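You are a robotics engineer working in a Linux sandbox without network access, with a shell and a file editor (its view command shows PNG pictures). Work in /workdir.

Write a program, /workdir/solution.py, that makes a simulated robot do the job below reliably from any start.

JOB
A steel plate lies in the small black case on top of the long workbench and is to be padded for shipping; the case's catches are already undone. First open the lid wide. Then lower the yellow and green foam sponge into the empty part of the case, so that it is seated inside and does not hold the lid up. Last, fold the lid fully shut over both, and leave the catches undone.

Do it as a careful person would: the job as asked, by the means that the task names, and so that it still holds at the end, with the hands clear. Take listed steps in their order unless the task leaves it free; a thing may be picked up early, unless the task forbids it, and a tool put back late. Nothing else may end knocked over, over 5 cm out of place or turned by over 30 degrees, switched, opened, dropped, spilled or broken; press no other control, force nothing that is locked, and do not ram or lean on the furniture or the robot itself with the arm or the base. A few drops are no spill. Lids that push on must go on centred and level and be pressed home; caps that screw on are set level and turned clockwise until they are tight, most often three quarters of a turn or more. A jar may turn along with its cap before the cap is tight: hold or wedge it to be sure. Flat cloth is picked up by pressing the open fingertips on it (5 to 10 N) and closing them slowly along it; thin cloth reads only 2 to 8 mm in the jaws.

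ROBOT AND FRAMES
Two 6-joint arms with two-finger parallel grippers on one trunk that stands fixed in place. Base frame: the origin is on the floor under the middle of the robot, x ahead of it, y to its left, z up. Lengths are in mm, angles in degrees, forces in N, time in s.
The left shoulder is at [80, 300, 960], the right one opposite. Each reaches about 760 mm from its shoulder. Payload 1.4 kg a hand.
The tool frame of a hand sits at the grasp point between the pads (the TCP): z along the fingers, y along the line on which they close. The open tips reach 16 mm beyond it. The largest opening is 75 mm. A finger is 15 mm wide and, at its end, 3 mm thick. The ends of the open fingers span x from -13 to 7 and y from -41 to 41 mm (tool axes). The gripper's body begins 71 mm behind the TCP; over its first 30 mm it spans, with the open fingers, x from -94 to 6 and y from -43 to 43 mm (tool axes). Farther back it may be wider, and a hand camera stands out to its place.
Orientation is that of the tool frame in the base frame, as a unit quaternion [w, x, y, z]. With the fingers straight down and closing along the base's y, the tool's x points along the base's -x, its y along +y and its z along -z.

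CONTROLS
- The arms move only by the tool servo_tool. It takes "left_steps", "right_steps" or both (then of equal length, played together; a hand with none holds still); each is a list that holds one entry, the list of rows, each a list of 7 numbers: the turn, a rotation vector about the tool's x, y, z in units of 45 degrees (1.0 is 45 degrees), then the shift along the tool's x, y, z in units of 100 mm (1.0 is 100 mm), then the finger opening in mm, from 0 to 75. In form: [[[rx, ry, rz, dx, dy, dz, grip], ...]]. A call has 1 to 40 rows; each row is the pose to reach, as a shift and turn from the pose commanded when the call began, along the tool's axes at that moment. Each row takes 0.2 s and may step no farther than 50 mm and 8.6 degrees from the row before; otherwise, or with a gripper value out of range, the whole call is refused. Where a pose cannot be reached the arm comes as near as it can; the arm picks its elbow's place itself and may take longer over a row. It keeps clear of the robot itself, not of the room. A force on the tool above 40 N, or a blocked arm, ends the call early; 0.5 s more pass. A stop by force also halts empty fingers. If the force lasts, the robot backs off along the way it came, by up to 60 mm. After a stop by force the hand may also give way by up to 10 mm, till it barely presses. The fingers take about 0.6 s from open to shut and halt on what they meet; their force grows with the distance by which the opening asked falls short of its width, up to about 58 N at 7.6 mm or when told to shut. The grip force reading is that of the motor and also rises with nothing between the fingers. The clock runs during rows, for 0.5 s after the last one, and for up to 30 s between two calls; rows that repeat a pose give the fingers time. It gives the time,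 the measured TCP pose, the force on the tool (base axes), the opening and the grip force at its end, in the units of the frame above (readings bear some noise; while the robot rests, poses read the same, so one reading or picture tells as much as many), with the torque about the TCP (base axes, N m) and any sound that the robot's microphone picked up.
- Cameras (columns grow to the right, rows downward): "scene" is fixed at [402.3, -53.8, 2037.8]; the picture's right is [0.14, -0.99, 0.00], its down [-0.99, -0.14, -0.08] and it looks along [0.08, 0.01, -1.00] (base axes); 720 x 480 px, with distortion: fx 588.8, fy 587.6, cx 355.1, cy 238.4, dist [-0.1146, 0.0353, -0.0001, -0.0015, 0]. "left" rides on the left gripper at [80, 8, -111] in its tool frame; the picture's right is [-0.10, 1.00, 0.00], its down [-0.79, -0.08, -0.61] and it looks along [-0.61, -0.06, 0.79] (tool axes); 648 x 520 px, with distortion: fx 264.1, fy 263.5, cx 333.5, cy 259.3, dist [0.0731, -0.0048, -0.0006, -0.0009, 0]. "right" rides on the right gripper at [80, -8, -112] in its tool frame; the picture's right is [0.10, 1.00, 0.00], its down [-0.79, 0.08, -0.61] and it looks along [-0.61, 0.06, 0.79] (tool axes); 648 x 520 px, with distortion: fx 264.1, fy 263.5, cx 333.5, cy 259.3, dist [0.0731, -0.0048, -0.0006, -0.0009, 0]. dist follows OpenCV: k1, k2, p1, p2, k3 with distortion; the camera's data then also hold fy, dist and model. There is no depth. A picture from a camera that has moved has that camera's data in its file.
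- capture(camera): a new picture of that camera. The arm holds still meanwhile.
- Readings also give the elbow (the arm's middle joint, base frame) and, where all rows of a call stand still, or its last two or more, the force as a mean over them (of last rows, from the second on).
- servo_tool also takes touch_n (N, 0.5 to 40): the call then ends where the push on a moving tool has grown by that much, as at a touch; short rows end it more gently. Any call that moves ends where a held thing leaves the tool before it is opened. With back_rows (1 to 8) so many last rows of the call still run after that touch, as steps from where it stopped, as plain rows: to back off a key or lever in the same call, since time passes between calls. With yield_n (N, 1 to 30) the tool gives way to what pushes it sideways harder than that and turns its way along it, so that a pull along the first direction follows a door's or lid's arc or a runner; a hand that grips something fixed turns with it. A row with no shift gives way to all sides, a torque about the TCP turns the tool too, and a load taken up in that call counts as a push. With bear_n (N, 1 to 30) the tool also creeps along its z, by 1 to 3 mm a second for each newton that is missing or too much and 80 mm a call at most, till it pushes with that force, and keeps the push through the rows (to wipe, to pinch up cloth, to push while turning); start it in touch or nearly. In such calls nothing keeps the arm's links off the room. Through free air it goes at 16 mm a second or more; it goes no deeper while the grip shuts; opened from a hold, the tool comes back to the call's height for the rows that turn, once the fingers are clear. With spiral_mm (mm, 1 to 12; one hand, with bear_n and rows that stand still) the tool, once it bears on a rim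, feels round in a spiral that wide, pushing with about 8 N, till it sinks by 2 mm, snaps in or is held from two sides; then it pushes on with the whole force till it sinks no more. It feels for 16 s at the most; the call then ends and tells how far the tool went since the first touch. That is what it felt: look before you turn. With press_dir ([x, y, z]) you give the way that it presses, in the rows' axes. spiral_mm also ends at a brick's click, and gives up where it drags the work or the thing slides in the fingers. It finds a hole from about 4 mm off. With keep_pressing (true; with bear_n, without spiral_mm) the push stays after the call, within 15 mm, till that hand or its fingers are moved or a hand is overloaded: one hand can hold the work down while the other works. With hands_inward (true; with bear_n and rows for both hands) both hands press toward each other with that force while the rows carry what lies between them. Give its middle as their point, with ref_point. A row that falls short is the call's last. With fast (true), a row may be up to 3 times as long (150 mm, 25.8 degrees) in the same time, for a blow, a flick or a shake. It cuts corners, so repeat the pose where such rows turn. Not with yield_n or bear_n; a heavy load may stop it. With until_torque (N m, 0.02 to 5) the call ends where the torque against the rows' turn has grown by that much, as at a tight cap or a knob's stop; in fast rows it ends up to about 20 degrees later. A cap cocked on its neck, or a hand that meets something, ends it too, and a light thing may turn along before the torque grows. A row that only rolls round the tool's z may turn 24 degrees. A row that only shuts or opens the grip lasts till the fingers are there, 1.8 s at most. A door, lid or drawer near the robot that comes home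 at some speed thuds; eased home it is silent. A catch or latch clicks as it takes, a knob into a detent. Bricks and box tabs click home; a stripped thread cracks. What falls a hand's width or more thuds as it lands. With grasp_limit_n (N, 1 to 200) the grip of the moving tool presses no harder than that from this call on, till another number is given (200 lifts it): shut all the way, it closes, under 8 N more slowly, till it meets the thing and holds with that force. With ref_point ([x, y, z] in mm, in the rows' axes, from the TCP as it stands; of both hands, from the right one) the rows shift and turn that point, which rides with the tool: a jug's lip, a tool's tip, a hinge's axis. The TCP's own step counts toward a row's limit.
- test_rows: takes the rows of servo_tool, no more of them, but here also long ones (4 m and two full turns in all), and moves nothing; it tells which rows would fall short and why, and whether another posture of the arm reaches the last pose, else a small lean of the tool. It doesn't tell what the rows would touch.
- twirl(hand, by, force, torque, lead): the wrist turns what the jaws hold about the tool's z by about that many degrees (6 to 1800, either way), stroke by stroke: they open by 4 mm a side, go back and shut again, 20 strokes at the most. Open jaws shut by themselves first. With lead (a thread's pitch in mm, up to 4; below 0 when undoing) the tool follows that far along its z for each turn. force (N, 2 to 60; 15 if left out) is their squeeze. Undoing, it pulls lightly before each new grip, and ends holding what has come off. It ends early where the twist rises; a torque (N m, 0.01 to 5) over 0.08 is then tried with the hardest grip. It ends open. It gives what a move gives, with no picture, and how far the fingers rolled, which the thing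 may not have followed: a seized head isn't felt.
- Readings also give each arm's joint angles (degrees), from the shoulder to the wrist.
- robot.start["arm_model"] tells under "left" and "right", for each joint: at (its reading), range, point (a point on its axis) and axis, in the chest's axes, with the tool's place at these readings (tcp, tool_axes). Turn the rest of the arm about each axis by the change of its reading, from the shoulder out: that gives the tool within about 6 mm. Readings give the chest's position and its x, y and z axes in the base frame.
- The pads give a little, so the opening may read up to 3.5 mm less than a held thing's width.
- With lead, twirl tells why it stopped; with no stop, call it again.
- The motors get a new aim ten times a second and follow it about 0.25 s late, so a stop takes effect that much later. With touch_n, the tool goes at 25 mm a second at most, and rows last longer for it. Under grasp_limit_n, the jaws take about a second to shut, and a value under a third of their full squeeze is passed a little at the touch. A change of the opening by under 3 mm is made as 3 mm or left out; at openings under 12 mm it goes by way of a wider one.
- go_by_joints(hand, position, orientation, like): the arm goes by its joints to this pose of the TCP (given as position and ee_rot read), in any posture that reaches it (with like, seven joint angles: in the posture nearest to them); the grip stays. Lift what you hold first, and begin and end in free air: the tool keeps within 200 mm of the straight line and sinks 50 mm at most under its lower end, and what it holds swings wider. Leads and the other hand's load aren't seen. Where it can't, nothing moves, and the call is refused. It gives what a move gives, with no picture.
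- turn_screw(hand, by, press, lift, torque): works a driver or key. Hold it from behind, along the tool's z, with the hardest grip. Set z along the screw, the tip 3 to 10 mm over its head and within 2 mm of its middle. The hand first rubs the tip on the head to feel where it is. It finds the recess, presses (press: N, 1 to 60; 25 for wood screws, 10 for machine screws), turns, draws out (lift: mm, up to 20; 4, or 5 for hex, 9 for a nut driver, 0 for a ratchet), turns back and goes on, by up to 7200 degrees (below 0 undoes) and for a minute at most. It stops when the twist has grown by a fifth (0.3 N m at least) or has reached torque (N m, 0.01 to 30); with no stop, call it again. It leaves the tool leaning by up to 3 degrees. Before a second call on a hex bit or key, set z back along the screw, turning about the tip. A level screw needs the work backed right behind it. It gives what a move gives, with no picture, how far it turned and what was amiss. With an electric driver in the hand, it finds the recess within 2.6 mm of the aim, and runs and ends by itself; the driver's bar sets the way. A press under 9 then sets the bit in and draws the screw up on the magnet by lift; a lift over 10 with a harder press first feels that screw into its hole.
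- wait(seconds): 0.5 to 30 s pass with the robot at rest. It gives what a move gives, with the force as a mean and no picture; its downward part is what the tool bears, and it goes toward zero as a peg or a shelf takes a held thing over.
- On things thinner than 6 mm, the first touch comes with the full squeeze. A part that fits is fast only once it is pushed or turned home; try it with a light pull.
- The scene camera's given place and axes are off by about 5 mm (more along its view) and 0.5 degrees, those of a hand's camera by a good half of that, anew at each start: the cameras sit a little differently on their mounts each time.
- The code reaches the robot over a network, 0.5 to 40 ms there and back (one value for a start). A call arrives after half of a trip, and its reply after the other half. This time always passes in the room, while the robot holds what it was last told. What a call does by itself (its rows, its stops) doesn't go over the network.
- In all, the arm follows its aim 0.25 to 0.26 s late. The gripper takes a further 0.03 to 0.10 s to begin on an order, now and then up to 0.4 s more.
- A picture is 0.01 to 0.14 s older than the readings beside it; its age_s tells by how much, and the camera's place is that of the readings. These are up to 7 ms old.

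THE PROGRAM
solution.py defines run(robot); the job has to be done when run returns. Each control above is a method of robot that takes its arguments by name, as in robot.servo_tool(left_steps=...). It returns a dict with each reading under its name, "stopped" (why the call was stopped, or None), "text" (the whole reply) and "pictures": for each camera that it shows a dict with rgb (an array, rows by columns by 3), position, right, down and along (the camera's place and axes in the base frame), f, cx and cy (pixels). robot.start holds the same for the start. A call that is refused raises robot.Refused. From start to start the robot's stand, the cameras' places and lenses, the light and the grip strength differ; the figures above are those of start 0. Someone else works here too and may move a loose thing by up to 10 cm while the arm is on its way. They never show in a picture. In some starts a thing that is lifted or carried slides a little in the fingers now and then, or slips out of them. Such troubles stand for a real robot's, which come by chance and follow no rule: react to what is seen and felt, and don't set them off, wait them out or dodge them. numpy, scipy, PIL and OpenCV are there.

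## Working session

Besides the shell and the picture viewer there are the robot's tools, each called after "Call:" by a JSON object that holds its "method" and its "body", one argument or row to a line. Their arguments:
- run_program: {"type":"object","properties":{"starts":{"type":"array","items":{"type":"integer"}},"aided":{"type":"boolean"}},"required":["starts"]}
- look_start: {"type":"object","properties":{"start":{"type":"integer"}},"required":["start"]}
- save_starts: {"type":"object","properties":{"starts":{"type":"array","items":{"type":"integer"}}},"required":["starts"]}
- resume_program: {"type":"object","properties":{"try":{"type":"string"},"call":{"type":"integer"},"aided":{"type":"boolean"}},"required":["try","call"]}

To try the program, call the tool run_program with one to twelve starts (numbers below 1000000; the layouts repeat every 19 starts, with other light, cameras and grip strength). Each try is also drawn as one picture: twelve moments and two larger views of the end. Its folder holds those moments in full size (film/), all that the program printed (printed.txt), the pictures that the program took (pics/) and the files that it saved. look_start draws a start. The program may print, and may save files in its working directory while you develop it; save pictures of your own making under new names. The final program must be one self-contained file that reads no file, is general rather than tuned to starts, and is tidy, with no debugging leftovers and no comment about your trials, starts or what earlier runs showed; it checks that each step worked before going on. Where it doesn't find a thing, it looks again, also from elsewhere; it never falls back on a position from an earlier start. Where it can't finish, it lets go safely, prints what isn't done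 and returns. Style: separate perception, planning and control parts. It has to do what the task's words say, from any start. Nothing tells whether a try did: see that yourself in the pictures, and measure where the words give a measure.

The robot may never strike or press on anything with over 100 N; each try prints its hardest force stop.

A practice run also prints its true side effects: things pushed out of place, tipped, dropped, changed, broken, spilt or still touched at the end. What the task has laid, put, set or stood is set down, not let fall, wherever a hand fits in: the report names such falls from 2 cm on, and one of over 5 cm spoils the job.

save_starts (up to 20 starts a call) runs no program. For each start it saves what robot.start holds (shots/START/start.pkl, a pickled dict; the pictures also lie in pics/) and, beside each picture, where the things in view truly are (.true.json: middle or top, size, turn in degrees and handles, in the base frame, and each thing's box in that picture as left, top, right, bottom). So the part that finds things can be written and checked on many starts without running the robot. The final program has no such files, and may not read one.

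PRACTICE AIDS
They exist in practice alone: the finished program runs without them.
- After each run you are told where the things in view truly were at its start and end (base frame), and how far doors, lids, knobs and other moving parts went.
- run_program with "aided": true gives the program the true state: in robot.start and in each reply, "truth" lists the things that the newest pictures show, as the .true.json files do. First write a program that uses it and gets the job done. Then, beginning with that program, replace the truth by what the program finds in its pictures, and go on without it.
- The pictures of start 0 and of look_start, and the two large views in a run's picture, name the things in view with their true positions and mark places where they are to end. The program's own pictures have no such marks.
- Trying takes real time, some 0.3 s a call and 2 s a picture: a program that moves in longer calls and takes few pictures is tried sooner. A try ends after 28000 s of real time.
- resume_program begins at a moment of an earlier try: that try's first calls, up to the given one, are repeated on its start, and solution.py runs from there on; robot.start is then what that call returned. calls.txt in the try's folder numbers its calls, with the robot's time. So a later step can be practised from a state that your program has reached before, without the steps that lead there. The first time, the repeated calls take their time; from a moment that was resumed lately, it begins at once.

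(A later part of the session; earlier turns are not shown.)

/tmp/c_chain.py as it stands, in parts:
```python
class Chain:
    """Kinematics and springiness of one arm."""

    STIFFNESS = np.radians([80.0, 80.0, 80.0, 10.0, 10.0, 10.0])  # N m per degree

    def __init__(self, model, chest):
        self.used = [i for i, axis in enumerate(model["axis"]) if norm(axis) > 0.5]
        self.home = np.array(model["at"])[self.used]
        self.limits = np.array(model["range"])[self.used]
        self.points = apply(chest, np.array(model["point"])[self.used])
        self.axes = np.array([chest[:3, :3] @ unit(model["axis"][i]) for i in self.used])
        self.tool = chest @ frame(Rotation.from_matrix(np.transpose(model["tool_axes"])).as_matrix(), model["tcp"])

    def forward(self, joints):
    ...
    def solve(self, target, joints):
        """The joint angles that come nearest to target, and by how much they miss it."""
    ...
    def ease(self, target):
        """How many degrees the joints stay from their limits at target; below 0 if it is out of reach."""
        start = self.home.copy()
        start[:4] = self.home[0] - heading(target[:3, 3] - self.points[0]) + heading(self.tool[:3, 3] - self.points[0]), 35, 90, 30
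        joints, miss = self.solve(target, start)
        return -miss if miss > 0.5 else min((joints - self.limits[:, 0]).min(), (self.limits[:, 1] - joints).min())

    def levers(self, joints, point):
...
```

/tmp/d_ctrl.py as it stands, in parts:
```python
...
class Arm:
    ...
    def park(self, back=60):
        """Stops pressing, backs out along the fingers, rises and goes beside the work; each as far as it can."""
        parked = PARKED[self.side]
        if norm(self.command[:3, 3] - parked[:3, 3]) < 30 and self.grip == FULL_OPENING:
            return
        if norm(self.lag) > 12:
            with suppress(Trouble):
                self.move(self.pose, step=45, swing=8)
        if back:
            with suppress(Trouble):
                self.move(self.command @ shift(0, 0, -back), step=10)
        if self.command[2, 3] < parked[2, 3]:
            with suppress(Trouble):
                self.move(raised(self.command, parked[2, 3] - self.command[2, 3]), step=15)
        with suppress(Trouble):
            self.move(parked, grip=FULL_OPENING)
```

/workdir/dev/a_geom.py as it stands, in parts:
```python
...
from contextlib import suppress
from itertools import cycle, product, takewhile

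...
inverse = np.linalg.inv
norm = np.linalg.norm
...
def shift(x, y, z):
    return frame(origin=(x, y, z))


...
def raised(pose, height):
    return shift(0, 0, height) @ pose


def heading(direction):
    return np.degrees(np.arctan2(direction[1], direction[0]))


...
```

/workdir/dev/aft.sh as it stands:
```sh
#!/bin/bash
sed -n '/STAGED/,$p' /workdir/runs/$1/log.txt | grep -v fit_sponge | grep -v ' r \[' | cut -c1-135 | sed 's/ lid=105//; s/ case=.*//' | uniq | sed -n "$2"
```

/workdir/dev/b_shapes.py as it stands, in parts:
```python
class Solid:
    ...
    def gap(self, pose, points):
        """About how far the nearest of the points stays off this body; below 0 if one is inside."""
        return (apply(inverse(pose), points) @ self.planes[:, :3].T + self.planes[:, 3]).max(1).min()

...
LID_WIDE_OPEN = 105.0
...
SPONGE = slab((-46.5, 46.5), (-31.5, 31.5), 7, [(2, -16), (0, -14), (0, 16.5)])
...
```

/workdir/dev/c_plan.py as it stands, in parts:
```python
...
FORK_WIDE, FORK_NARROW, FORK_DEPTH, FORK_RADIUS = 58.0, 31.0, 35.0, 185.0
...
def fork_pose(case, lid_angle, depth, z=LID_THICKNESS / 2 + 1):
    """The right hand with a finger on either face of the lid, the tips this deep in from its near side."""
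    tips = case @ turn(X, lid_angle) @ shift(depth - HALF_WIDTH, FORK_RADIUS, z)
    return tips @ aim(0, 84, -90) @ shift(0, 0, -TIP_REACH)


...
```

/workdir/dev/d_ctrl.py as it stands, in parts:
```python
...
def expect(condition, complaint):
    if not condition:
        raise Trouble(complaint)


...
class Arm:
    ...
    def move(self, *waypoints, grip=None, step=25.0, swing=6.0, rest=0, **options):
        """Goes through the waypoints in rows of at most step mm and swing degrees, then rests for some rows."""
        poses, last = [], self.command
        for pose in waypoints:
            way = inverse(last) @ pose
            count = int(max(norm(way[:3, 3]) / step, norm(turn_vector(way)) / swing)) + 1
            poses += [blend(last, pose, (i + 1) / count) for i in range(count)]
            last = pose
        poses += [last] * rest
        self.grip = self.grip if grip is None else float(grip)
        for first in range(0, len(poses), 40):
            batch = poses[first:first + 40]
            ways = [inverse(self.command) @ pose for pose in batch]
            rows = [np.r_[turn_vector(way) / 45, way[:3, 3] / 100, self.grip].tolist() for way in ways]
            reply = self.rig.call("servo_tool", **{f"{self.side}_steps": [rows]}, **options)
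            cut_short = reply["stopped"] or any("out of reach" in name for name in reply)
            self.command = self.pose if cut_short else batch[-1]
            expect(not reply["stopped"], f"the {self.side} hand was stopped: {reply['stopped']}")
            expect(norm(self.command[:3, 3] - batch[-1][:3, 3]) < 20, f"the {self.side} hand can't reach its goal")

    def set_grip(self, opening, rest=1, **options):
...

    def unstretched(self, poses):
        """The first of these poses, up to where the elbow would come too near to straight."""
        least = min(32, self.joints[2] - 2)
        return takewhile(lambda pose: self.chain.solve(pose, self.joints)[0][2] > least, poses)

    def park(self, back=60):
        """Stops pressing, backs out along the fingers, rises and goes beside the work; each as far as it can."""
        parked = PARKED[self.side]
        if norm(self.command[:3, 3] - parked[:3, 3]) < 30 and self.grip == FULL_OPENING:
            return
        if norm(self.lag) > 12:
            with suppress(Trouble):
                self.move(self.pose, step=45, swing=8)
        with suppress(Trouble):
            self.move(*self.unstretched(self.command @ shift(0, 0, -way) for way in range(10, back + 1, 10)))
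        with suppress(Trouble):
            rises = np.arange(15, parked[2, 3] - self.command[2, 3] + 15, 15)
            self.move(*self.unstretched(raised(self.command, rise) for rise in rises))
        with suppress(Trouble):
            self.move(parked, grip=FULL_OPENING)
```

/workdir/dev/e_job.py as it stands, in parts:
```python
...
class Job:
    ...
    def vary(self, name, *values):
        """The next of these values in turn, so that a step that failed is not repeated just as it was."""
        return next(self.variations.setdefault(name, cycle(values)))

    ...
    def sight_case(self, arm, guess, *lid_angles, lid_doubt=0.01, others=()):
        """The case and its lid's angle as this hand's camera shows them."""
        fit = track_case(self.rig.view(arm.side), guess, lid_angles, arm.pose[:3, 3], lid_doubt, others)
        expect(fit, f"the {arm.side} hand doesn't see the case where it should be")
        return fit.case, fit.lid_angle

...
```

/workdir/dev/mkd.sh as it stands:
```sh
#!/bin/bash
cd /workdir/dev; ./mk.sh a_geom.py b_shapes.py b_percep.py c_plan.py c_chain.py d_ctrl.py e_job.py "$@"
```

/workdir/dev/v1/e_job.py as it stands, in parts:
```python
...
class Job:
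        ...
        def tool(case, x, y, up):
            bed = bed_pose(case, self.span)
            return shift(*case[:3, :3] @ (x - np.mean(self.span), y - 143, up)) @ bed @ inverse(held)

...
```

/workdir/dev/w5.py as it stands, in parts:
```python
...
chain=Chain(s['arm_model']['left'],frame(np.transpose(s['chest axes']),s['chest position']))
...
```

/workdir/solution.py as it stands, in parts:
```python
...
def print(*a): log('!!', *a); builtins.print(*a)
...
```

Call:
{"method": "run_program", "body": {
  "starts": [0,1,2,3,4,5],
  "aided": true
}}

```text
start 0: the program ran to its end; ended at 150 s after 92 calls; force stops 0; side effects: none; picture: runs/028_start0/film.png
truly, at the start (base frame, mm): small socket case lid middle [580.0, -70.0, 969.0], turned to -0.0 degrees (shut 0.0, open 105.0); sponge middle [470.0, 140.0, 936.0]; oily rag middle [518.0, 280.0, 924.0], its own corners [[613.0, 382.0, 923.0], [417.0, 376.0, 925.0], [422.0, 179.0, 924.0], [619.0, 182.0, 923.0]], 100% lying open; small socket case right catch middle [428.0, 4.0, 953.0], turned to 80.0 degrees (shut 0.0, open 80.0); bench mat middle [492.0, -601.0, 920.0], its own corners [[624.0, -347.0, 923.0], [376.0, -347.0, 903.0], [377.0, -847.0, 892.0], [617.0, -848.0, 923.0]], 96% lying open; small socket case middle [571.0, -53.0, 939.0], turned -152.0 degrees; small socket case left catch middle [603.0, 97.0, 953.0], turned to 80.0 degrees (shut 0.0, open 80.0); steel plate middle [641.0, -38.0, 931.0], turned -62.0 degrees; nailer case left catch middle [546.0, -181.0, 540.0], turned to -0.0 degrees (shut 0.0, open 80.0); nailer case right catch middle [546.0, -459.0, 540.0], turned to -0.0 degrees (shut 0.0, open 80.0)
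truly, at the end (base frame, mm): small socket case lid middle [580.0, -70.0, 969.0], turned to -0.0 degrees (shut 0.0, open 105.0); sponge middle [522.0, -72.0, 941.0]; small socket case top [580.0, -70.0, 925.0], turned -152.0 degrees; oily rag middle [518.0, 280.0, 924.0], its own corners [[613.0, 382.0, 923.0], [417.0, 376.0, 925.0], [422.0, 179.0, 924.0], [619.0, 182.0, 923.0]], 100% lying open; bench mat middle [492.0, -601.0, 920.0], its own corners [[624.0, -347.0, 923.0], [376.0, -347.0, 903.0], [377.0, -847.0, 892.0], [617.0, -848.0, 923.0]], 96% lying open; small socket case right catch middle [428.0, 4.0, 953.0], turned to 80.0 degrees (shut 0.0, open 80.0)
truly, parts that move: small socket case lid turns from 0 (shut) to 105 (open) degrees: -0 at the start, -0 to 105 on the way, -0 at the end; small socket case right catch turns from 0 (shut) to 80 (open) degrees: 80 at the start, 80 to 80 on the way, 80 at the end; small socket case left catch turns from 0 (shut) to 80 (open) degrees: 80 at the start, 80 to 80 on the way, 80 at the end; nailer case left catch turns from 0 (shut) to 80 (open) degrees: -0 at the start, -0 to -0 on the way, -0 at the end; nailer case right catch turns from 0 (shut) to 80 (open) degrees: -0 at the start, -0 to -0 on the way, -0 at the end; palm sander switch turns from 0 (shut) to 50 (open) degrees: -0 at the start, -0 to -0 on the way, -0 at the end

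start 1: the program ran to its end; ended at 153 s after 92 calls; force stops 0; side effects: none; picture: runs/028_start1/film.png
truly, at the start (base frame, mm): small socket case lid middle [580.0, -120.0, 969.0], turned to -0.0 degrees (shut 0.0, open 105.0); sponge middle [470.0, 90.0, 936.0]; oily rag middle [518.0, 230.0, 924.0], its own corners [[613.0, 332.0, 923.0], [417.0, 326.0, 925.0], [422.0, 129.0, 924.0], [619.0, 132.0, 923.0]], 100% lying open; small socket case right catch middle [428.0, -46.0, 953.0], turned to 80.0 degrees (shut 0.0, open 80.0); small socket case middle [571.0, -103.0, 939.0], turned -152.0 degrees; small socket case left catch middle [603.0, 47.0, 953.0], turned to 80.0 degrees (shut 0.0, open 80.0); bench mat middle [492.0, -651.0, 920.0], its own corners [[624.0, -397.0, 923.0], [376.0, -397.0, 903.0], [377.0, -897.0, 892.0], [617.0, -898.0, 923.0]], 96% lying open; steel plate middle [641.0, -88.0, 931.0], turned -62.0 degrees; nailer case left catch middle [546.0, -231.0, 540.0], turned to -0.0 degrees (shut 0.0, open 80.0)
truly, at the end (base frame, mm): small socket case lid middle [580.0, -120.0, 969.0], turned to -0.0 degrees (shut 0.0, open 105.0); sponge middle [510.0, -127.0, 941.0]; small socket case top [580.0, -120.0, 925.0], turned -152.0 degrees; oily rag middle [518.0, 230.0, 924.0], its own corners [[613.0, 332.0, 923.0], [417.0, 326.0, 925.0], [422.0, 129.0, 924.0], [619.0, 132.0, 923.0]], 100% lying open; bench mat middle [492.0, -651.0, 920.0], its own corners [[624.0, -397.0, 923.0], [376.0, -397.0, 903.0], [377.0, -897.0, 892.0], [617.0, -898.0, 923.0]], 96% lying open; small socket case right catch middle [428.0, -46.0, 953.0], turned to 80.0 degrees (shut 0.0, open 80.0); small socket case middle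 [571.0, -103.0, 939.0], turned -152.0 degrees
truly, parts that move: small socket case lid turns from 0 (shut) to 105 (open) degrees: -0 at the start, -0 to 105 on the way, -0 at the end; small socket case right catch turns from 0 (shut) to 80 (open) degrees: 80 at the start, 80 to 80 on the way, 80 at the end; small socket case left catch turns from 0 (shut) to 80 (open) degrees: 80 at the start, 80 to 80 on the way, 80 at the end; nailer case left catch turns from 0 (shut) to 80 (open) degrees: -0 at the start, -0 to -0 on the way, -0 at the end; palm sander switch turns from 0 (shut) to 50 (open) degrees: -0 at the start, -0 to -0 on the way, -0 at the end; sander pad turns from 0 (shut) to 360 (open) degrees: 0 at the start, 0 to 0 on the way, 0 at the end

start 2: the program ran to its end; ended at 155 s after 90 calls; force stops 0; side effects: none; picture: runs/028_start2/film.png
truly, at the start (base frame, mm): small socket case lid middle [530.0, -20.0, 969.0], turned to -0.0 degrees (shut 0.0, open 105.0); sponge middle [420.0, 190.0, 936.0]; oily rag middle [468.0, 330.0, 924.0], its own corners [[563.0, 432.0, 923.0], [367.0, 426.0, 925.0], [372.0, 229.0, 924.0], [569.0, 232.0, 923.0]], 100% lying open; bench mat middle [442.0, -551.0, 920.0], its own corners [[574.0, -297.0, 923.0], [326.0, -297.0, 903.0], [327.0, -797.0, 892.0], [567.0, -798.0, 923.0]], 96% lying open; small socket case right catch middle [378.0, 54.0, 953.0], turned to 80.0 degrees (shut 0.0, open 80.0); small socket case left catch middle [553.0, 147.0, 953.0], turned to 80.0 degrees (shut 0.0, open 80.0); small socket case middle [521.0, -3.0, 939.0], turned -152.0 degrees; paper cut list middle [710.0, 360.0, 920.0], its own corners [[787.0, 519.0, 920.0], [575.0, 474.0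, 920.0], [633.0, 201.0, 920.0], [845.0, 246.0, 920.0]], 100% lying open
truly, at the end (base frame, mm): small socket case lid middle [530.0, -20.0, 969.0], turned to -0.0 degrees (shut 0.0, open 105.0); sponge middle [461.0, -29.0, 941.0]; small socket case top [530.0, -20.0, 925.0], turned -152.0 degrees; oily rag middle [468.0, 330.0, 924.0], its own corners [[563.0, 432.0, 923.0], [367.0, 426.0, 925.0], [372.0, 229.0, 924.0], [569.0, 232.0, 923.0]], 100% lying open; bench mat middle [442.0, -551.0, 920.0], its own corners [[574.0, -297.0, 923.0], [326.0, -297.0, 903.0], [327.0, -797.0, 892.0], [567.0, -798.0, 923.0]], 96% lying open; small socket case right catch middle [378.0, 54.0, 953.0], turned to 80.0 degrees (shut 0.0, open 80.0); small socket case left catch middle [553.0, 147.0, 953.0], turned to 80.0 degrees (shut 0.0, open 80.0); palm sander switch middle [520.0, 764.0, 1022.0], turned to -0.0 degrees (shut 0.0, open 50.0)
truly, parts that move: small socket case lid turns from 0 (shut) to 105 (open) degrees: -0 at the start, -0 to 105 on the way, -0 at the end; small socket case right catch turns from 0 (shut) to 80 (open) degrees: 80 at the start, 80 to 80 on the way, 80 at the end; small socket case left catch turns from 0 (shut) to 80 (open) degrees: 80 at the start, 80 to 80 on the way, 80 at the end; palm sander switch turns from 0 (shut) to 50 (open) degrees: -0 at the start, -0 to -0 on the way, -0 at the end
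Starting the step over: the right hand doesn't see the case where it should be.

start 3: the program ran to its end; ended at 203 s after 111 calls; force stops 0; side effects: none; picture: runs/028_start3/film.png
truly, at the start (base frame, mm): small socket case lid middle [580.0, -70.0, 969.0], turned to -0.0 degrees (shut 0.0, open 105.0); sponge middle [470.0, 140.0, 936.0]; oily rag middle [518.0, 280.0, 924.0], its own corners [[613.0, 382.0, 923.0], [417.0, 376.0, 925.0], [422.0, 179.0, 924.0], [619.0, 182.0, 923.0]], 100% lying open; small socket case right catch middle [428.0, 4.0, 953.0], turned to 80.0 degrees (shut 0.0, open 80.0); bench mat middle [492.0, -601.0, 920.0], its own corners [[624.0, -347.0, 923.0], [376.0, -347.0, 903.0], [377.0, -847.0, 892.0], [617.0, -848.0, 923.0]], 96% lying open; small socket case middle [571.0, -53.0, 939.0], turned -152.0 degrees; small socket case left catch middle [603.0, 97.0, 953.0], turned to 80.0 degrees (shut 0.0, open 80.0); steel plate middle [641.0, -38.0, 931.0], turned -62.0 degrees; nailer case left catch middle [546.0, -181.0, 540.0], turned to -0.0 degrees (shut 0.0, open 80.0); nailer case right catch middle [546.0, -459.0, 540.0], turned to -0.0 degrees (shut 0.0, open 80.0)
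truly, at the end (base frame, mm): small socket case lid middle [580.0, -70.0, 969.0], turned to -0.0 degrees (shut 0.0, open 105.0); sponge middle [513.0, -58.0, 941.0]; small socket case top [580.0, -70.0, 925.0], turned -152.0 degrees; oily rag middle [518.0, 280.0, 924.0], its own corners [[613.0, 382.0, 923.0], [417.0, 376.0, 925.0], [422.0, 179.0, 924.0], [619.0, 182.0, 923.0]], 100% lying open; bench mat middle [492.0, -601.0, 920.0], its own corners [[624.0, -347.0, 923.0], [376.0, -347.0, 903.0], [377.0, -847.0, 892.0], [617.0, -848.0, 923.0]], 96% lying open; small socket case right catch middle [428.0, 4.0, 953.0], turned to 80.0 degrees (shut 0.0, open 80.0); palm sander switch middle [570.0, 714.0, 1022.0], turned to -0.0 degrees (shut 0.0, open 50.0); small socket case left catch middle [603.0, 97.0, 953.0], turned to 80.0 degrees (shut 0.0, open 80.0)
truly, parts that move: small socket case lid turns from 0 (shut) to 105 (open) degrees: -0 at the start, -0 to 105 on the way, -0 at the end; small socket case right catch turns from 0 (shut) to 80 (open) degrees: 80 at the start, 80 to 80 on the way, 80 at the end; small socket case left catch turns from 0 (shut) to 80 (open) degrees: 80 at the start, 80 to 80 on the way, 80 at the end; nailer case left catch turns from 0 (shut) to 80 (open) degrees: -0 at the start, -0 to -0 on the way, -0 at the end; nailer case right catch turns from 0 (shut) to 80 (open) degrees: -0 at the start, -0 to -0 on the way, -0 at the end; palm sander switch turns from 0 (shut) to 50 (open) degrees: -0 at the start, -0 to -0 on the way, -0 at the end
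Starting the step over: the left hand doesn't see the case where it should be.

start 4: the program ran to its end; ended at 181 s after 96 calls; force stops 1, the hardest at 40 N; side effects: none; picture: runs/028_start4/film.png
truly, at the start (base frame, mm): small socket case lid middle [580.0, -120.0, 969.0], turned to -0.0 degrees (shut 0.0, open 105.0); sponge middle [470.0, 90.0, 936.0]; oily rag middle [518.0, 230.0, 924.0], its own corners [[613.0, 332.0, 923.0], [417.0, 326.0, 925.0], [422.0, 129.0, 924.0], [619.0, 132.0, 923.0]], 100% lying open; small socket case right catch middle [428.0, -46.0, 953.0], turned to 80.0 degrees (shut 0.0, open 80.0); small socket case middle [571.0, -103.0, 939.0], turned -152.0 degrees; small socket case left catch middle [603.0, 47.0, 953.0], turned to 80.0 degrees (shut 0.0, open 80.0); bench mat middle [492.0, -651.0, 920.0], its own corners [[624.0, -397.0, 923.0], [376.0, -397.0, 903.0], [377.0, -897.0, 892.0], [617.0, -898.0, 923.0]], 96% lying open; steel plate middle [641.0, -88.0, 931.0], turned -62.0 degrees; nailer case left catch middle [546.0, -231.0, 540.0], turned to -0.0 degrees (shut 0.0, open 80.0)
truly, at the end (base frame, mm): small socket case lid middle [580.0, -120.0, 969.0], turned to -0.0 degrees (shut 0.0, open 105.0); sponge middle [513.0, -121.0, 941.0]; small socket case top [580.0, -120.0, 925.0], turned -152.0 degrees; oily rag middle [518.0, 230.0, 924.0], its own corners [[613.0, 332.0, 923.0], [417.0, 326.0, 925.0], [422.0, 129.0, 924.0], [619.0, 132.0, 923.0]], 100% lying open; bench mat middle [492.0, -651.0, 920.0], its own corners [[624.0, -397.0, 923.0], [376.0, -397.0, 903.0], [377.0, -897.0, 892.0], [617.0, -898.0, 923.0]], 96% lying open; small socket case right catch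 middle [428.0, -46.0, 953.0], turned to 80.0 degrees (shut 0.0, open 80.0); small socket case middle [571.0, -103.0, 939.0], turned -152.0 degrees
truly, parts that move: small socket case lid turns from 0 (shut) to 105 (open) degrees: -0 at the start, -0 to 105 on the way, -0 at the end; small socket case right catch turns from 0 (shut) to 80 (open) degrees: 80 at the start, 80 to 80 on the way, 80 at the end; small socket case left catch turns from 0 (shut) to 80 (open) degrees: 80 at the start, 80 to 80 on the way, 80 at the end; nailer case left catch turns from 0 (shut) to 80 (open) degrees: -0 at the start, -0 to -0 on the way, -0 at the end; palm sander switch turns from 0 (shut) to 50 (open) degrees: -0 at the start, -0 to -0 on the way, -0 at the end; sander pad turns from 0 (shut) to 360 (open) degrees: 0 at the start, 0 to 0 on the way, 0 at the end
Starting the step over: the left hand was stopped: stopped in row 14 (left hand): the force on the tool passed its limit at 40 N (the readings are from after the stop); the commanded pose is now the measured one.

start 5: the program ran to its end; ended at 195 s after 112 calls; force stops 0; side effects: none; picture: runs/028_start5/film.png
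truly, at the start (base frame, mm): small socket case lid middle [530.0, -20.0, 969.0], turned to -0.0 degrees (shut 0.0, open 105.0); sponge middle [420.0, 190.0, 936.0]; oily rag middle [468.0, 330.0, 924.0], its own corners [[563.0, 432.0, 923.0], [367.0, 426.0, 925.0], [372.0, 229.0, 924.0], [569.0, 232.0, 923.0]], 100% lying open; bench mat middle [442.0, -551.0, 920.0], its own corners [[574.0, -297.0, 923.0], [326.0, -297.0, 903.0], [327.0, -797.0, 892.0], [567.0, -798.0, 923.0]], 96% lying open; small socket case right catch middle [378.0, 54.0, 953.0], turned to 80.0 degrees (shut 0.0, open 80.0); small socket case left catch middle [553.0, 147.0, 953.0], turned to 80.0 degrees (shut 0.0, open 80.0); small socket case middle [521.0, -3.0, 939.0], turned -152.0 degrees; steel plate middle [591.0, 12.0, 931.0], turned -62.0 degrees; paper cut list middle [710.0, 360.0, 920.0], its own corners [[787.0, 519.0, 920.0], [575.0, 474.0, 920.0], [633.0, 201.0, 920.0], [845.0, 246.0, 920.0]], 100% lying open
truly, at the end (base frame, mm): small socket case lid middle [530.0, -20.0, 969.0], turned to -0.0 degrees (shut 0.0, open 105.0); sponge middle [461.0, -23.0, 941.0]; small socket case top [530.0, -20.0, 925.0], turned -152.0 degrees; oily rag middle [468.0, 330.0, 924.0], its own corners [[563.0, 432.0, 923.0], [367.0, 426.0, 925.0], [372.0, 229.0, 924.0], [569.0, 232.0, 923.0]], 100% lying open; bench mat middle [442.0, -551.0, 920.0], its own corners [[574.0, -297.0, 923.0], [326.0, -297.0, 903.0], [327.0, -797.0, 892.0], [567.0, -798.0, 923.0]], 96% lying open; small socket case right catch middle [378.0, 54.0, 953.0], turned to 80.0 degrees (shut 0.0, open 80.0); small socket case left catch middle [553.0, 147.0, 953.0], turned to 80.0 degrees (shut 0.0, open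 80.0)
truly, parts that move: small socket case lid turns from 0 (shut) to 105 (open) degrees: -0 at the start, -0 to 105 on the way, -0 at the end; small socket case right catch turns from 0 (shut) to 80 (open) degrees: 80 at the start, 80 to 80 on the way, 80 at the end; small socket case left catch turns from 0 (shut) to 80 (open) degrees: 80 at the start, 80 to 80 on the way, 80 at the end; palm sander switch turns from 0 (shut) to 50 (open) degrees: -0 at the start, -0 to -0 on the way, -0 at the end
Starting the step over: the left hand doesn't see the case where it should be.
```

```bash
cd /workdir; dev/aft.sh 028_start4 '1,14p' | cut -c1-150; echo; dev/aft.sh 028_start5 '1p;9,24p' | cut -c1-130; grep -h '!!' runs/028_start[0-5]/log.txt | cut -c1-110 | grep -v STAGED
```

```text
!! STAGED LIE 2 case 0
    is_in_case False at [-158.6  137.9  -16.9] Overhang(length=np.float64(45.2419115971673), outward=array([-1., -0., -0.]), border=np.
    plan_transfer grip [-20.    0.   11.5] tilt 48 bed [-68. 143. -17.] -72
#65 t121.0 l [ 481  -52 1058] e[2 3 3] 0.7 g75.1/0.0 el53 sp=[515,-120,941],y27,p-12,r8
!! STOPPED stopped in row 14 (left hand): the force on the tool passed its limit at 40 N (the readings are from after the stop); the co
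#67 t126.1 l [ 499 -114 1005] e[0 0 0] 0.0 g75.1/0.0 el27 sp=[513,-121,941],y33,p0,r0
!! Starting the step over: the left hand was stopped: stopped in row 14 (left hand): the force on the tool passed its limit at 40 N (th
#68 t127.8 l [ 477  -74 1048] e[-4  0  1] 0.7 g75.1/0.0 el40 sp=[513,-121,941],y33,p0,r0
#69 t132.6 l [ 272  399 1017] e[ 2 -1  2] 1.3 g75.1/0.0 el106 sp=[513,-121,941],y33,p0,r0
    find_case [ 633.6 -219.   960.9] 28.0 ang 105 m 0.91
    is_in_case True at [-61.4 137.5 -16.9] None
    track_case [ 1.   0.5 -2.6] [-0.2  0.1  0.7] ang 106.1 m 0.91 tcp [-221.8  -64.4  181.2]
    track_case [ 0.2 -0.3  0.9] [-0.  0.  0.] ang 106.1 m 0.95 tcp [-177.6  -63.4  173.3]
    track_case [-0.7 -1.4  1.4] [ 0.4 -0.2 -0.3] ang 76.9 m 0.94 tcp [-126.9   32.1  181.2]

!! STAGED LIE 1 case 90
#46 t79.5 l [403 194 942] e[ 2 -1  3] 0.7 g41.8/6.5 el119 sp=[421,190,936],y0,p8,r-12
    held_patch [335.3 220.2]
#48 t81.9 l [ 401  196 1000] e[ 0  0 -5] 0.5 g39.0/6.2 el106 sp=[420,191,991],y1,p5,r-11
#49 t85.2 l [ 351  289 1003] e[-1  0 -2] 0.6 g39.0/6.1 el117 sp=[363,272,1000],y38,p3,r6
    held_patch [333.5 215.1]
    track_case None
#52 t88.2 l [ 351  290 1003] e[-1  1 -2] 0.7 g39.0/5.9 el117 sp=[363,272,1001],y38,p3,r6
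#53 t92.3 l [401 195 946] e[0 0 7] 0.7 g39.0/6.6 el119 sp=[419,192,938],y0,p6,r-11
#54 t93.5 l [401 195 944] e[0 0 5] 0.6 g75.0/0.1 el119 sp=[420,192,936],y0,p0,r0
!! Starting the step over: the left hand doesn't see the case where it should be.
#55 t95.2 l [364 195 982] e[-1  0 -5] 0.8 g75.0/0.0 el116 sp=[420,192,936],y0,p0,r0
#56 t96.1 l [ 365  195 1014] e[-1  0 -4] 0.6 g75.0/0.0 el109 sp=[420,192,936],y0,p0,r0
#57 t98.6 l [ 270  399 1014] e[ 0 -1 -1] 0.4 g75.0/0.0 el107 sp=[420,192,936],y0,p0,r0
    find_case [586.8 -99.6 953.2] 28.2 ang 105 m 0.90
    is_in_case False at [  0.3 353.6 -16.9] Overhang(length=np.float64(185.56797104888437), outward=array([0., 1., 0.]), border=21
    plan_transfer grip [-20.    0.   11.5] tilt 40 bed [-68. 143. -17.] -82
!! Starting the step over: the right hand doesn't see the case where it should be.
!! Starting the step over: the left hand doesn't see the case where it should be.
!! STOPPED stopped in row 14 (left hand): the force on the tool passed its limit at 40 N (the readings are fro
!! Starting the step over: the left hand was stopped: stopped in row 14 (left hand): the force on the tool pas
!! Starting the step over: the left hand doesn't see the case where it should be.
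```

```bash
cd /workdir; python3 - <<'E'
p='dev/d_ctrl.py'; s=open(p).read()
a=s.index("\n    def unstretched("); b=s.index("\n    def park(")
s=s[:a]+s[b:]
s=s.replace('''        with suppress(Trouble):
            self.move(*self.unstretched(self.command @ shift(0, 0, -way) for way in range(10, back + 1, 10)))
        with suppress(Trouble):
            rises = np.arange(15, parked[2, 3] - self.command[2, 3] + 15, 15)
            self.move(*self.unstretched(raised(self.command, rise) for rise in rises))
''','''        if back:
            with suppress(Trouble):
                self.move(self.command @ shift(0, 0, -back), step=10)
        if self.command[2, 3] < parked[2, 3]:
            with suppress(Trouble):
                self.move(raised(self.command, parked[2, 3] - self.command[2, 3]), step=15)
''')
s=s.replace('''        poses += [last] * rest
''','''        poses = self.chain.unstretched(poses + [last] * rest, self.joints)
''')
s=s.replace('''            expect(norm(self.command[:3, 3] - batch[-1][:3, 3]) < 20, f"the {self.side} hand can't reach its goal")
''','''            if norm(self.command[:3, 3] - batch[-1][:3, 3]) > 20:
                break
        expect(norm(self.command[:3, 3] - last[:3, 3]) < 20, f"the {self.side} hand can't reach its goal")
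''')
open(p,'w').write(s)
p='dev/c_chain.py'; s=open(p).read()
s=s.replace('''  # N m per degree
''','''  # N m per degree
    ELBOW, LEAST_BEND = 2, 28.0  # with a straighter elbow, the arm neither follows nor feels well
''')
s=s.replace('''        return -miss if miss > 0.5 else min((joints - self.limits[:, 0]).min(), (self.limits[:, 1] - joints).min())
''','''        room = min(*(joints - self.limits[:, 0]), *(self.limits[:, 1] - joints), joints[self.ELBOW] - self.LEAST_BEND)
        return room - miss if miss < 0.5 else min(room, 0) - miss

    def unstretched(self, poses, joints):
        """The poses of a way that starts at joints, up to where the elbow would become too straight."""
        least = min(self.LEAST_BEND, joints[self.ELBOW] - 10)
        for count, pose in enumerate(poses):
            joints, _ = self.solve(pose, joints)
            if joints[self.ELBOW] < least:
                return poses[:count]
        return poses
''')
open(p,'w').write(s)
p='dev/a_geom.py'; s=open(p).read()
s=s.replace("import cycle, product, takewhile","import cycle, product")
open(p,'w').write(s)
E
sed -n 58,82p dev/d_ctrl.py; cat dev/w5.py | head -30
```

```text
    @property
    def lag(self):
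        """How far the hand is off its command."""
        return self.pose[:3, 3] - self.command[:3, 3]

    @property
    def opening(self):
        return self.reading("grip_width")

    @property
    def joints(self):
        return np.array(self.reading("joint angles"))[self.chain.used]

    def camera_offset(self, picture):
        """What to add to the given place of this hand's camera; it is measured till a picture shows the fingers well."""
        if self.mount_matched < GOOD:
            mount, matched = fit_mount(picture, self.pose, self.opening)
            if matched > self.mount_matched:
                self.mount, self.mount_matched = mount, matched
        return self.pose[:3, :3] @ self.mount

    def move(self, *waypoints, grip=None, step=25.0, swing=6.0, rest=0, **options):
        """Goes through the waypoints in rows of at most step mm and swing degrees, then rests for some rows."""
        poses, last = [], self.command
for f in ('a_geom.py','b_shapes.py','b_percep.py','c_plan.py','c_chain.py'): exec(open('/workdir/dev/'+f).read())
import pickle,sys
from multiprocessing import Pool
s=pickle.load(open('shots/0/start.pkl','rb'))
chain=Chain(s['arm_model']['left'],frame(np.transpose(s['chest axes']),s['chest position']))
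ST=[((632,-167),(470,140),385),((632,-217),(470,90),385),((582,-117),(420,190),335)]
def one(a):
    k,yaw,dx,dy=a; O,S,edge=ST[k]
    case=shift(*O,958)@turn(Z,28); sp=shift(S[0]+dx,S[1]+dy,936)@turn(Z,yaw)
    if np.hypot(dx,dy)>105: return ' '
    pts=apply(sp,SPONGE.wires())
    if min(b.gap(case,pts) for b in [BASE,HANDLE]+FITTINGS)<1 or pts[:,0].min()<edge-15: return '#'
    sc=Scene(case,True,(-145,9),sp); t=plan_transfer(chain,sc)
    if t is None: return 'X'
    c=min(clearance(t.sponge@t.grip,sc),clearance(case@t.bed@t.grip,sc)); e=min(chain.ease(raised(t.sponge@t.grip,35)),chain.ease(hover(t.sponge@t.grip,60,70)))
    return 'c' if c<0 else 'e' if e<0 else '-' if c<4 or e<10 else '.'
g=range(-100,101,25); yaws=(0,30,60,90,120,150)
with Pool(2) as p:
    for k in range(3):
        R={y:np.array(p.map(one,[(k,y,dx,dy) for dx in g[::-1] for dy in g[::-1]])).reshape(9,9) for y in yaws}
        print('stand',k,'(rows: far..near, columns: left..right) yaws',yaws)
        for i in range(9): print('  |  '.join(''.join(R[y][i]) for y in yaws))
```

```bash
cd /workdir; sed -i 's/clearance(t.sponge@t.grip,sc),clearance(case@t.bed@t.grip,sc)/clearance(t.sponge@t.grip,75,sc),clearance(case@t.bed@t.grip,75,sc)/' dev/w5.py; time python3 dev/w5.py
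```

```text
stand 0 (rows: far..near, columns: left..right) yaws (0, 30, 60, 90, 120, 150)
   .##     |     .c#     |     X##     |     X##     |     .##     |     .##   
  ...##    |    ...##    |    eXX##    |    XXX##    |    ...#.    |    ...##  
 ....###   |   .....##   |   eeXX#X#   |   Xeee###   |   ....###   |   ....#.# 
......###  |  ......X##  |  eeeeXX###  |  eeeeee###  |  ......#.#  |  ......###
.......##  |  ......-##  |  eeeeeX###  |  eeeee-###  |  ......###  |  ......#-#
.......##  |  .....-c##  |  eeeeeXX##  |  eeee---##  |  .......##  |  .......##
 .......   |   #######   |   eeeeeX#   |   eee--.#   |   ......#   |   ####### 
  #####    |    #####    |    #####    |    #####    |    #####    |    #####  
   ###     |     ###     |     ###     |     ###     |     ###     |     ###   
stand 1 (rows: far..near, columns: left..right) yaws (0, 30, 60, 90, 120, 150)
   .##     |     .c#     |     X##     |     X##     |     .##     |     .##   
  ...##    |    ...##    |    XXX##    |    XXX##    |    ...#.    |    ...##  
 ....###   |   .....##   |   XXXX#X#   |   eeee###   |   ....###   |   ....#.# 
......###  |  ......X##  |  eeXXXX###  |  eeee--###  |  ......#.#  |  ......###
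.......##  |  ......-##  |  eeeXXX###  |  eee--.###  |  ......###  |  ......#-#
.......##  |  .....-c##  |  eeeXXXX##  |  ee---..##  |  .......##  |  .......##
 .......   |   #######   |   eeXXXX#   |   e--...#   |   ......#   |   ####### 
  #####    |    #####    |    #####    |    #####    |    #####    |    #####  
   ###     |     ###     |     ###     |     ###     |     ###     |     ###   
stand 2 (rows: far..near, columns: left..right) yaws (0, 30, 60, 90, 120, 150)
   .##     |     .c#     |     c##     |     X##     |     .##     |     .##   
  ...##    |    ...##    |    eee##    |    eee##    |    ...#.    |    ...##  
 ....###   |   .....##   |   -eee#X#   |   eeee###   |   ....###   |   ....#.# 
......###  |  ......X##  |  --eeee###  |  eeeeee###  |  ......#.#  |  ......###
.......##  |  ......-##  |  --eeee###  |  eeeeee###  |  ......###  |  ......#-#
.......##  |  ......-##  |  --eeeee##  |  eeeeee-##  |  -......##  |  .......##
 .......   |   #######   |   -eeeee#   |   ee----#   |   ......#   |   ####### 
  #####    |    #####    |    #####    |    #####    |    #####    |    #####  
   ###     |     ###     |     ###     |     ###     |     ###     |     ###   
real	4m10.981s
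user	8m4.574s
sys	0m12.811s
```

```bash
cd /workdir; dev/mkd.sh; awk 'length>120{print FILENAME":"FNR": "length": "$0}' dev/[a-e]_*.py; python3 - <<'E'
import ast,re
src=open('/workdir/solution.py').read(); t=ast.parse(src)
names=[n.name for n in ast.walk(t) if isinstance(n,(ast.FunctionDef,ast.ClassDef))]+[x.id for n in t.body if isinstance(n,ast.Assign) for x in ast.walk(n.targets[0]) if isinstance(x,ast.Name)]
print([n for n in names if len(re.findall(r'\b'+n+r'\b',src))<2], len(src.splitlines()))
E
```

```text
dev/c_chain.py:43: 131:         start[:4] = self.home[0] - heading(target[:3, 3] - self.points[0]) + heading(self.tool[:3, 3] - self.points[0]), 35, 90, 30
dev/c_plan.py:60: 124:     return raised(sponge, max(0, sunk, *(rise for rise in range(0, 60, 2) if SPONGE.gap(raised(sponge, rise), points) < 0)))
dev/c_plan.py:98: 124:     """The left hand's way, in the case's frame, that pushes the sponge off a wall or off the plate; None if it has none."""
dev/d_ctrl.py:73: 121:         """What to add to the given place of this hand's camera; it is measured till a picture shows the fingers well."""
dev/e_job.py:108: 125:         """Slides the right hand's fingers over the side of the raised lid, loosely; returns the case and the lid's angle."""
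dev/e_job.py:146: 121:         right.move(fork_pose(case, LID_WIDE_OPEN, -55) @ shift(0, self.vary("viewpoint", 0, 25, -25), 0), grip=FORK_WIDE)
dev/e_job.py:246: 125:             case, _ = self.sight_case(left, case, LID_WIDE_OPEN, others=[(SPONGE, case @ inverse(self.case) @ scene.sponge)])
['run'] 1075
```

```bash
cd /workdir; python3 - <<'E'
def sub(p,*pairs):
    s=open('dev/'+p).read()
    for a,b in pairs:
        assert a in s,(p,a); s=s.replace(a,b)
    open('dev/'+p,'w').write(s)
sub('c_chain.py',('''        start = self.home.copy()
        start[:4] = self.home[0] - heading(target[:3, 3] - self.points[0]) + heading(self.tool[:3, 3] - self.points[0]), 35, 90, 30
        joints, miss = self.solve(target, start)
''','''        swivel = heading(target[:3, 3] - self.points[0]) - heading(self.tool[:3, 3] - self.points[0])
        joints, miss = self.solve(target, np.r_[self.home[0] - swivel, 35, 90, 30, self.home[4:]])
'''),("return room - miss if miss < 0.5 else min(room, 0) - miss","return room if miss < 0.5 else min(room, 0) - miss"))
sub('c_plan.py',('''    return raised(sponge, max(0, sunk, *(rise for rise in range(0, 60, 2) if SPONGE.gap(raised(sponge, rise), points) < 0)))
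''','''    touching = [rise for rise in range(0, 60, 2) if SPONGE.gap(raised(sponge, rise), points) < 0]
    return raised(sponge, max(0, sunk, *touching))
'''),("off a wall or off the plate; None if it has none.","off a wall or off the plate, or None."))
sub('d_ctrl.py',("camera; it is measured till a picture shows the fingers well.","camera; measured till a picture shows the fingers well."))
sub('e_job.py',("Slides the right hand's fingers over the side of the raised lid, loosely; returns the case and the lid's angle.","Slides the right fingers loosely over the side of the raised lid; returns the case and the lid's angle."),
('''        right.move(fork_pose(case, LID_WIDE_OPEN, -55) @ shift(0, self.vary("viewpoint", 0, 25, -25), 0), grip=FORK_WIDE)
''','''        aside = shift(0, self.vary("viewpoint", 0, 25, -25), 0)
        right.move(fork_pose(case, LID_WIDE_OPEN, -55) @ aside, grip=FORK_WIDE)
'''),('''            case, _ = self.sight_case(left, case, LID_WIDE_OPEN, others=[(SPONGE, case @ inverse(self.case) @ scene.sponge)])
''','''            sponge = case @ inverse(scene.case) @ scene.sponge
            case, _ = self.sight_case(left, case, LID_WIDE_OPEN, others=[(SPONGE, sponge)])
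'''))
E
dev/mkd.sh z_dbg.py; cp dev/[a-e]_*.py dev/v3/
```

```text
(no output)
```

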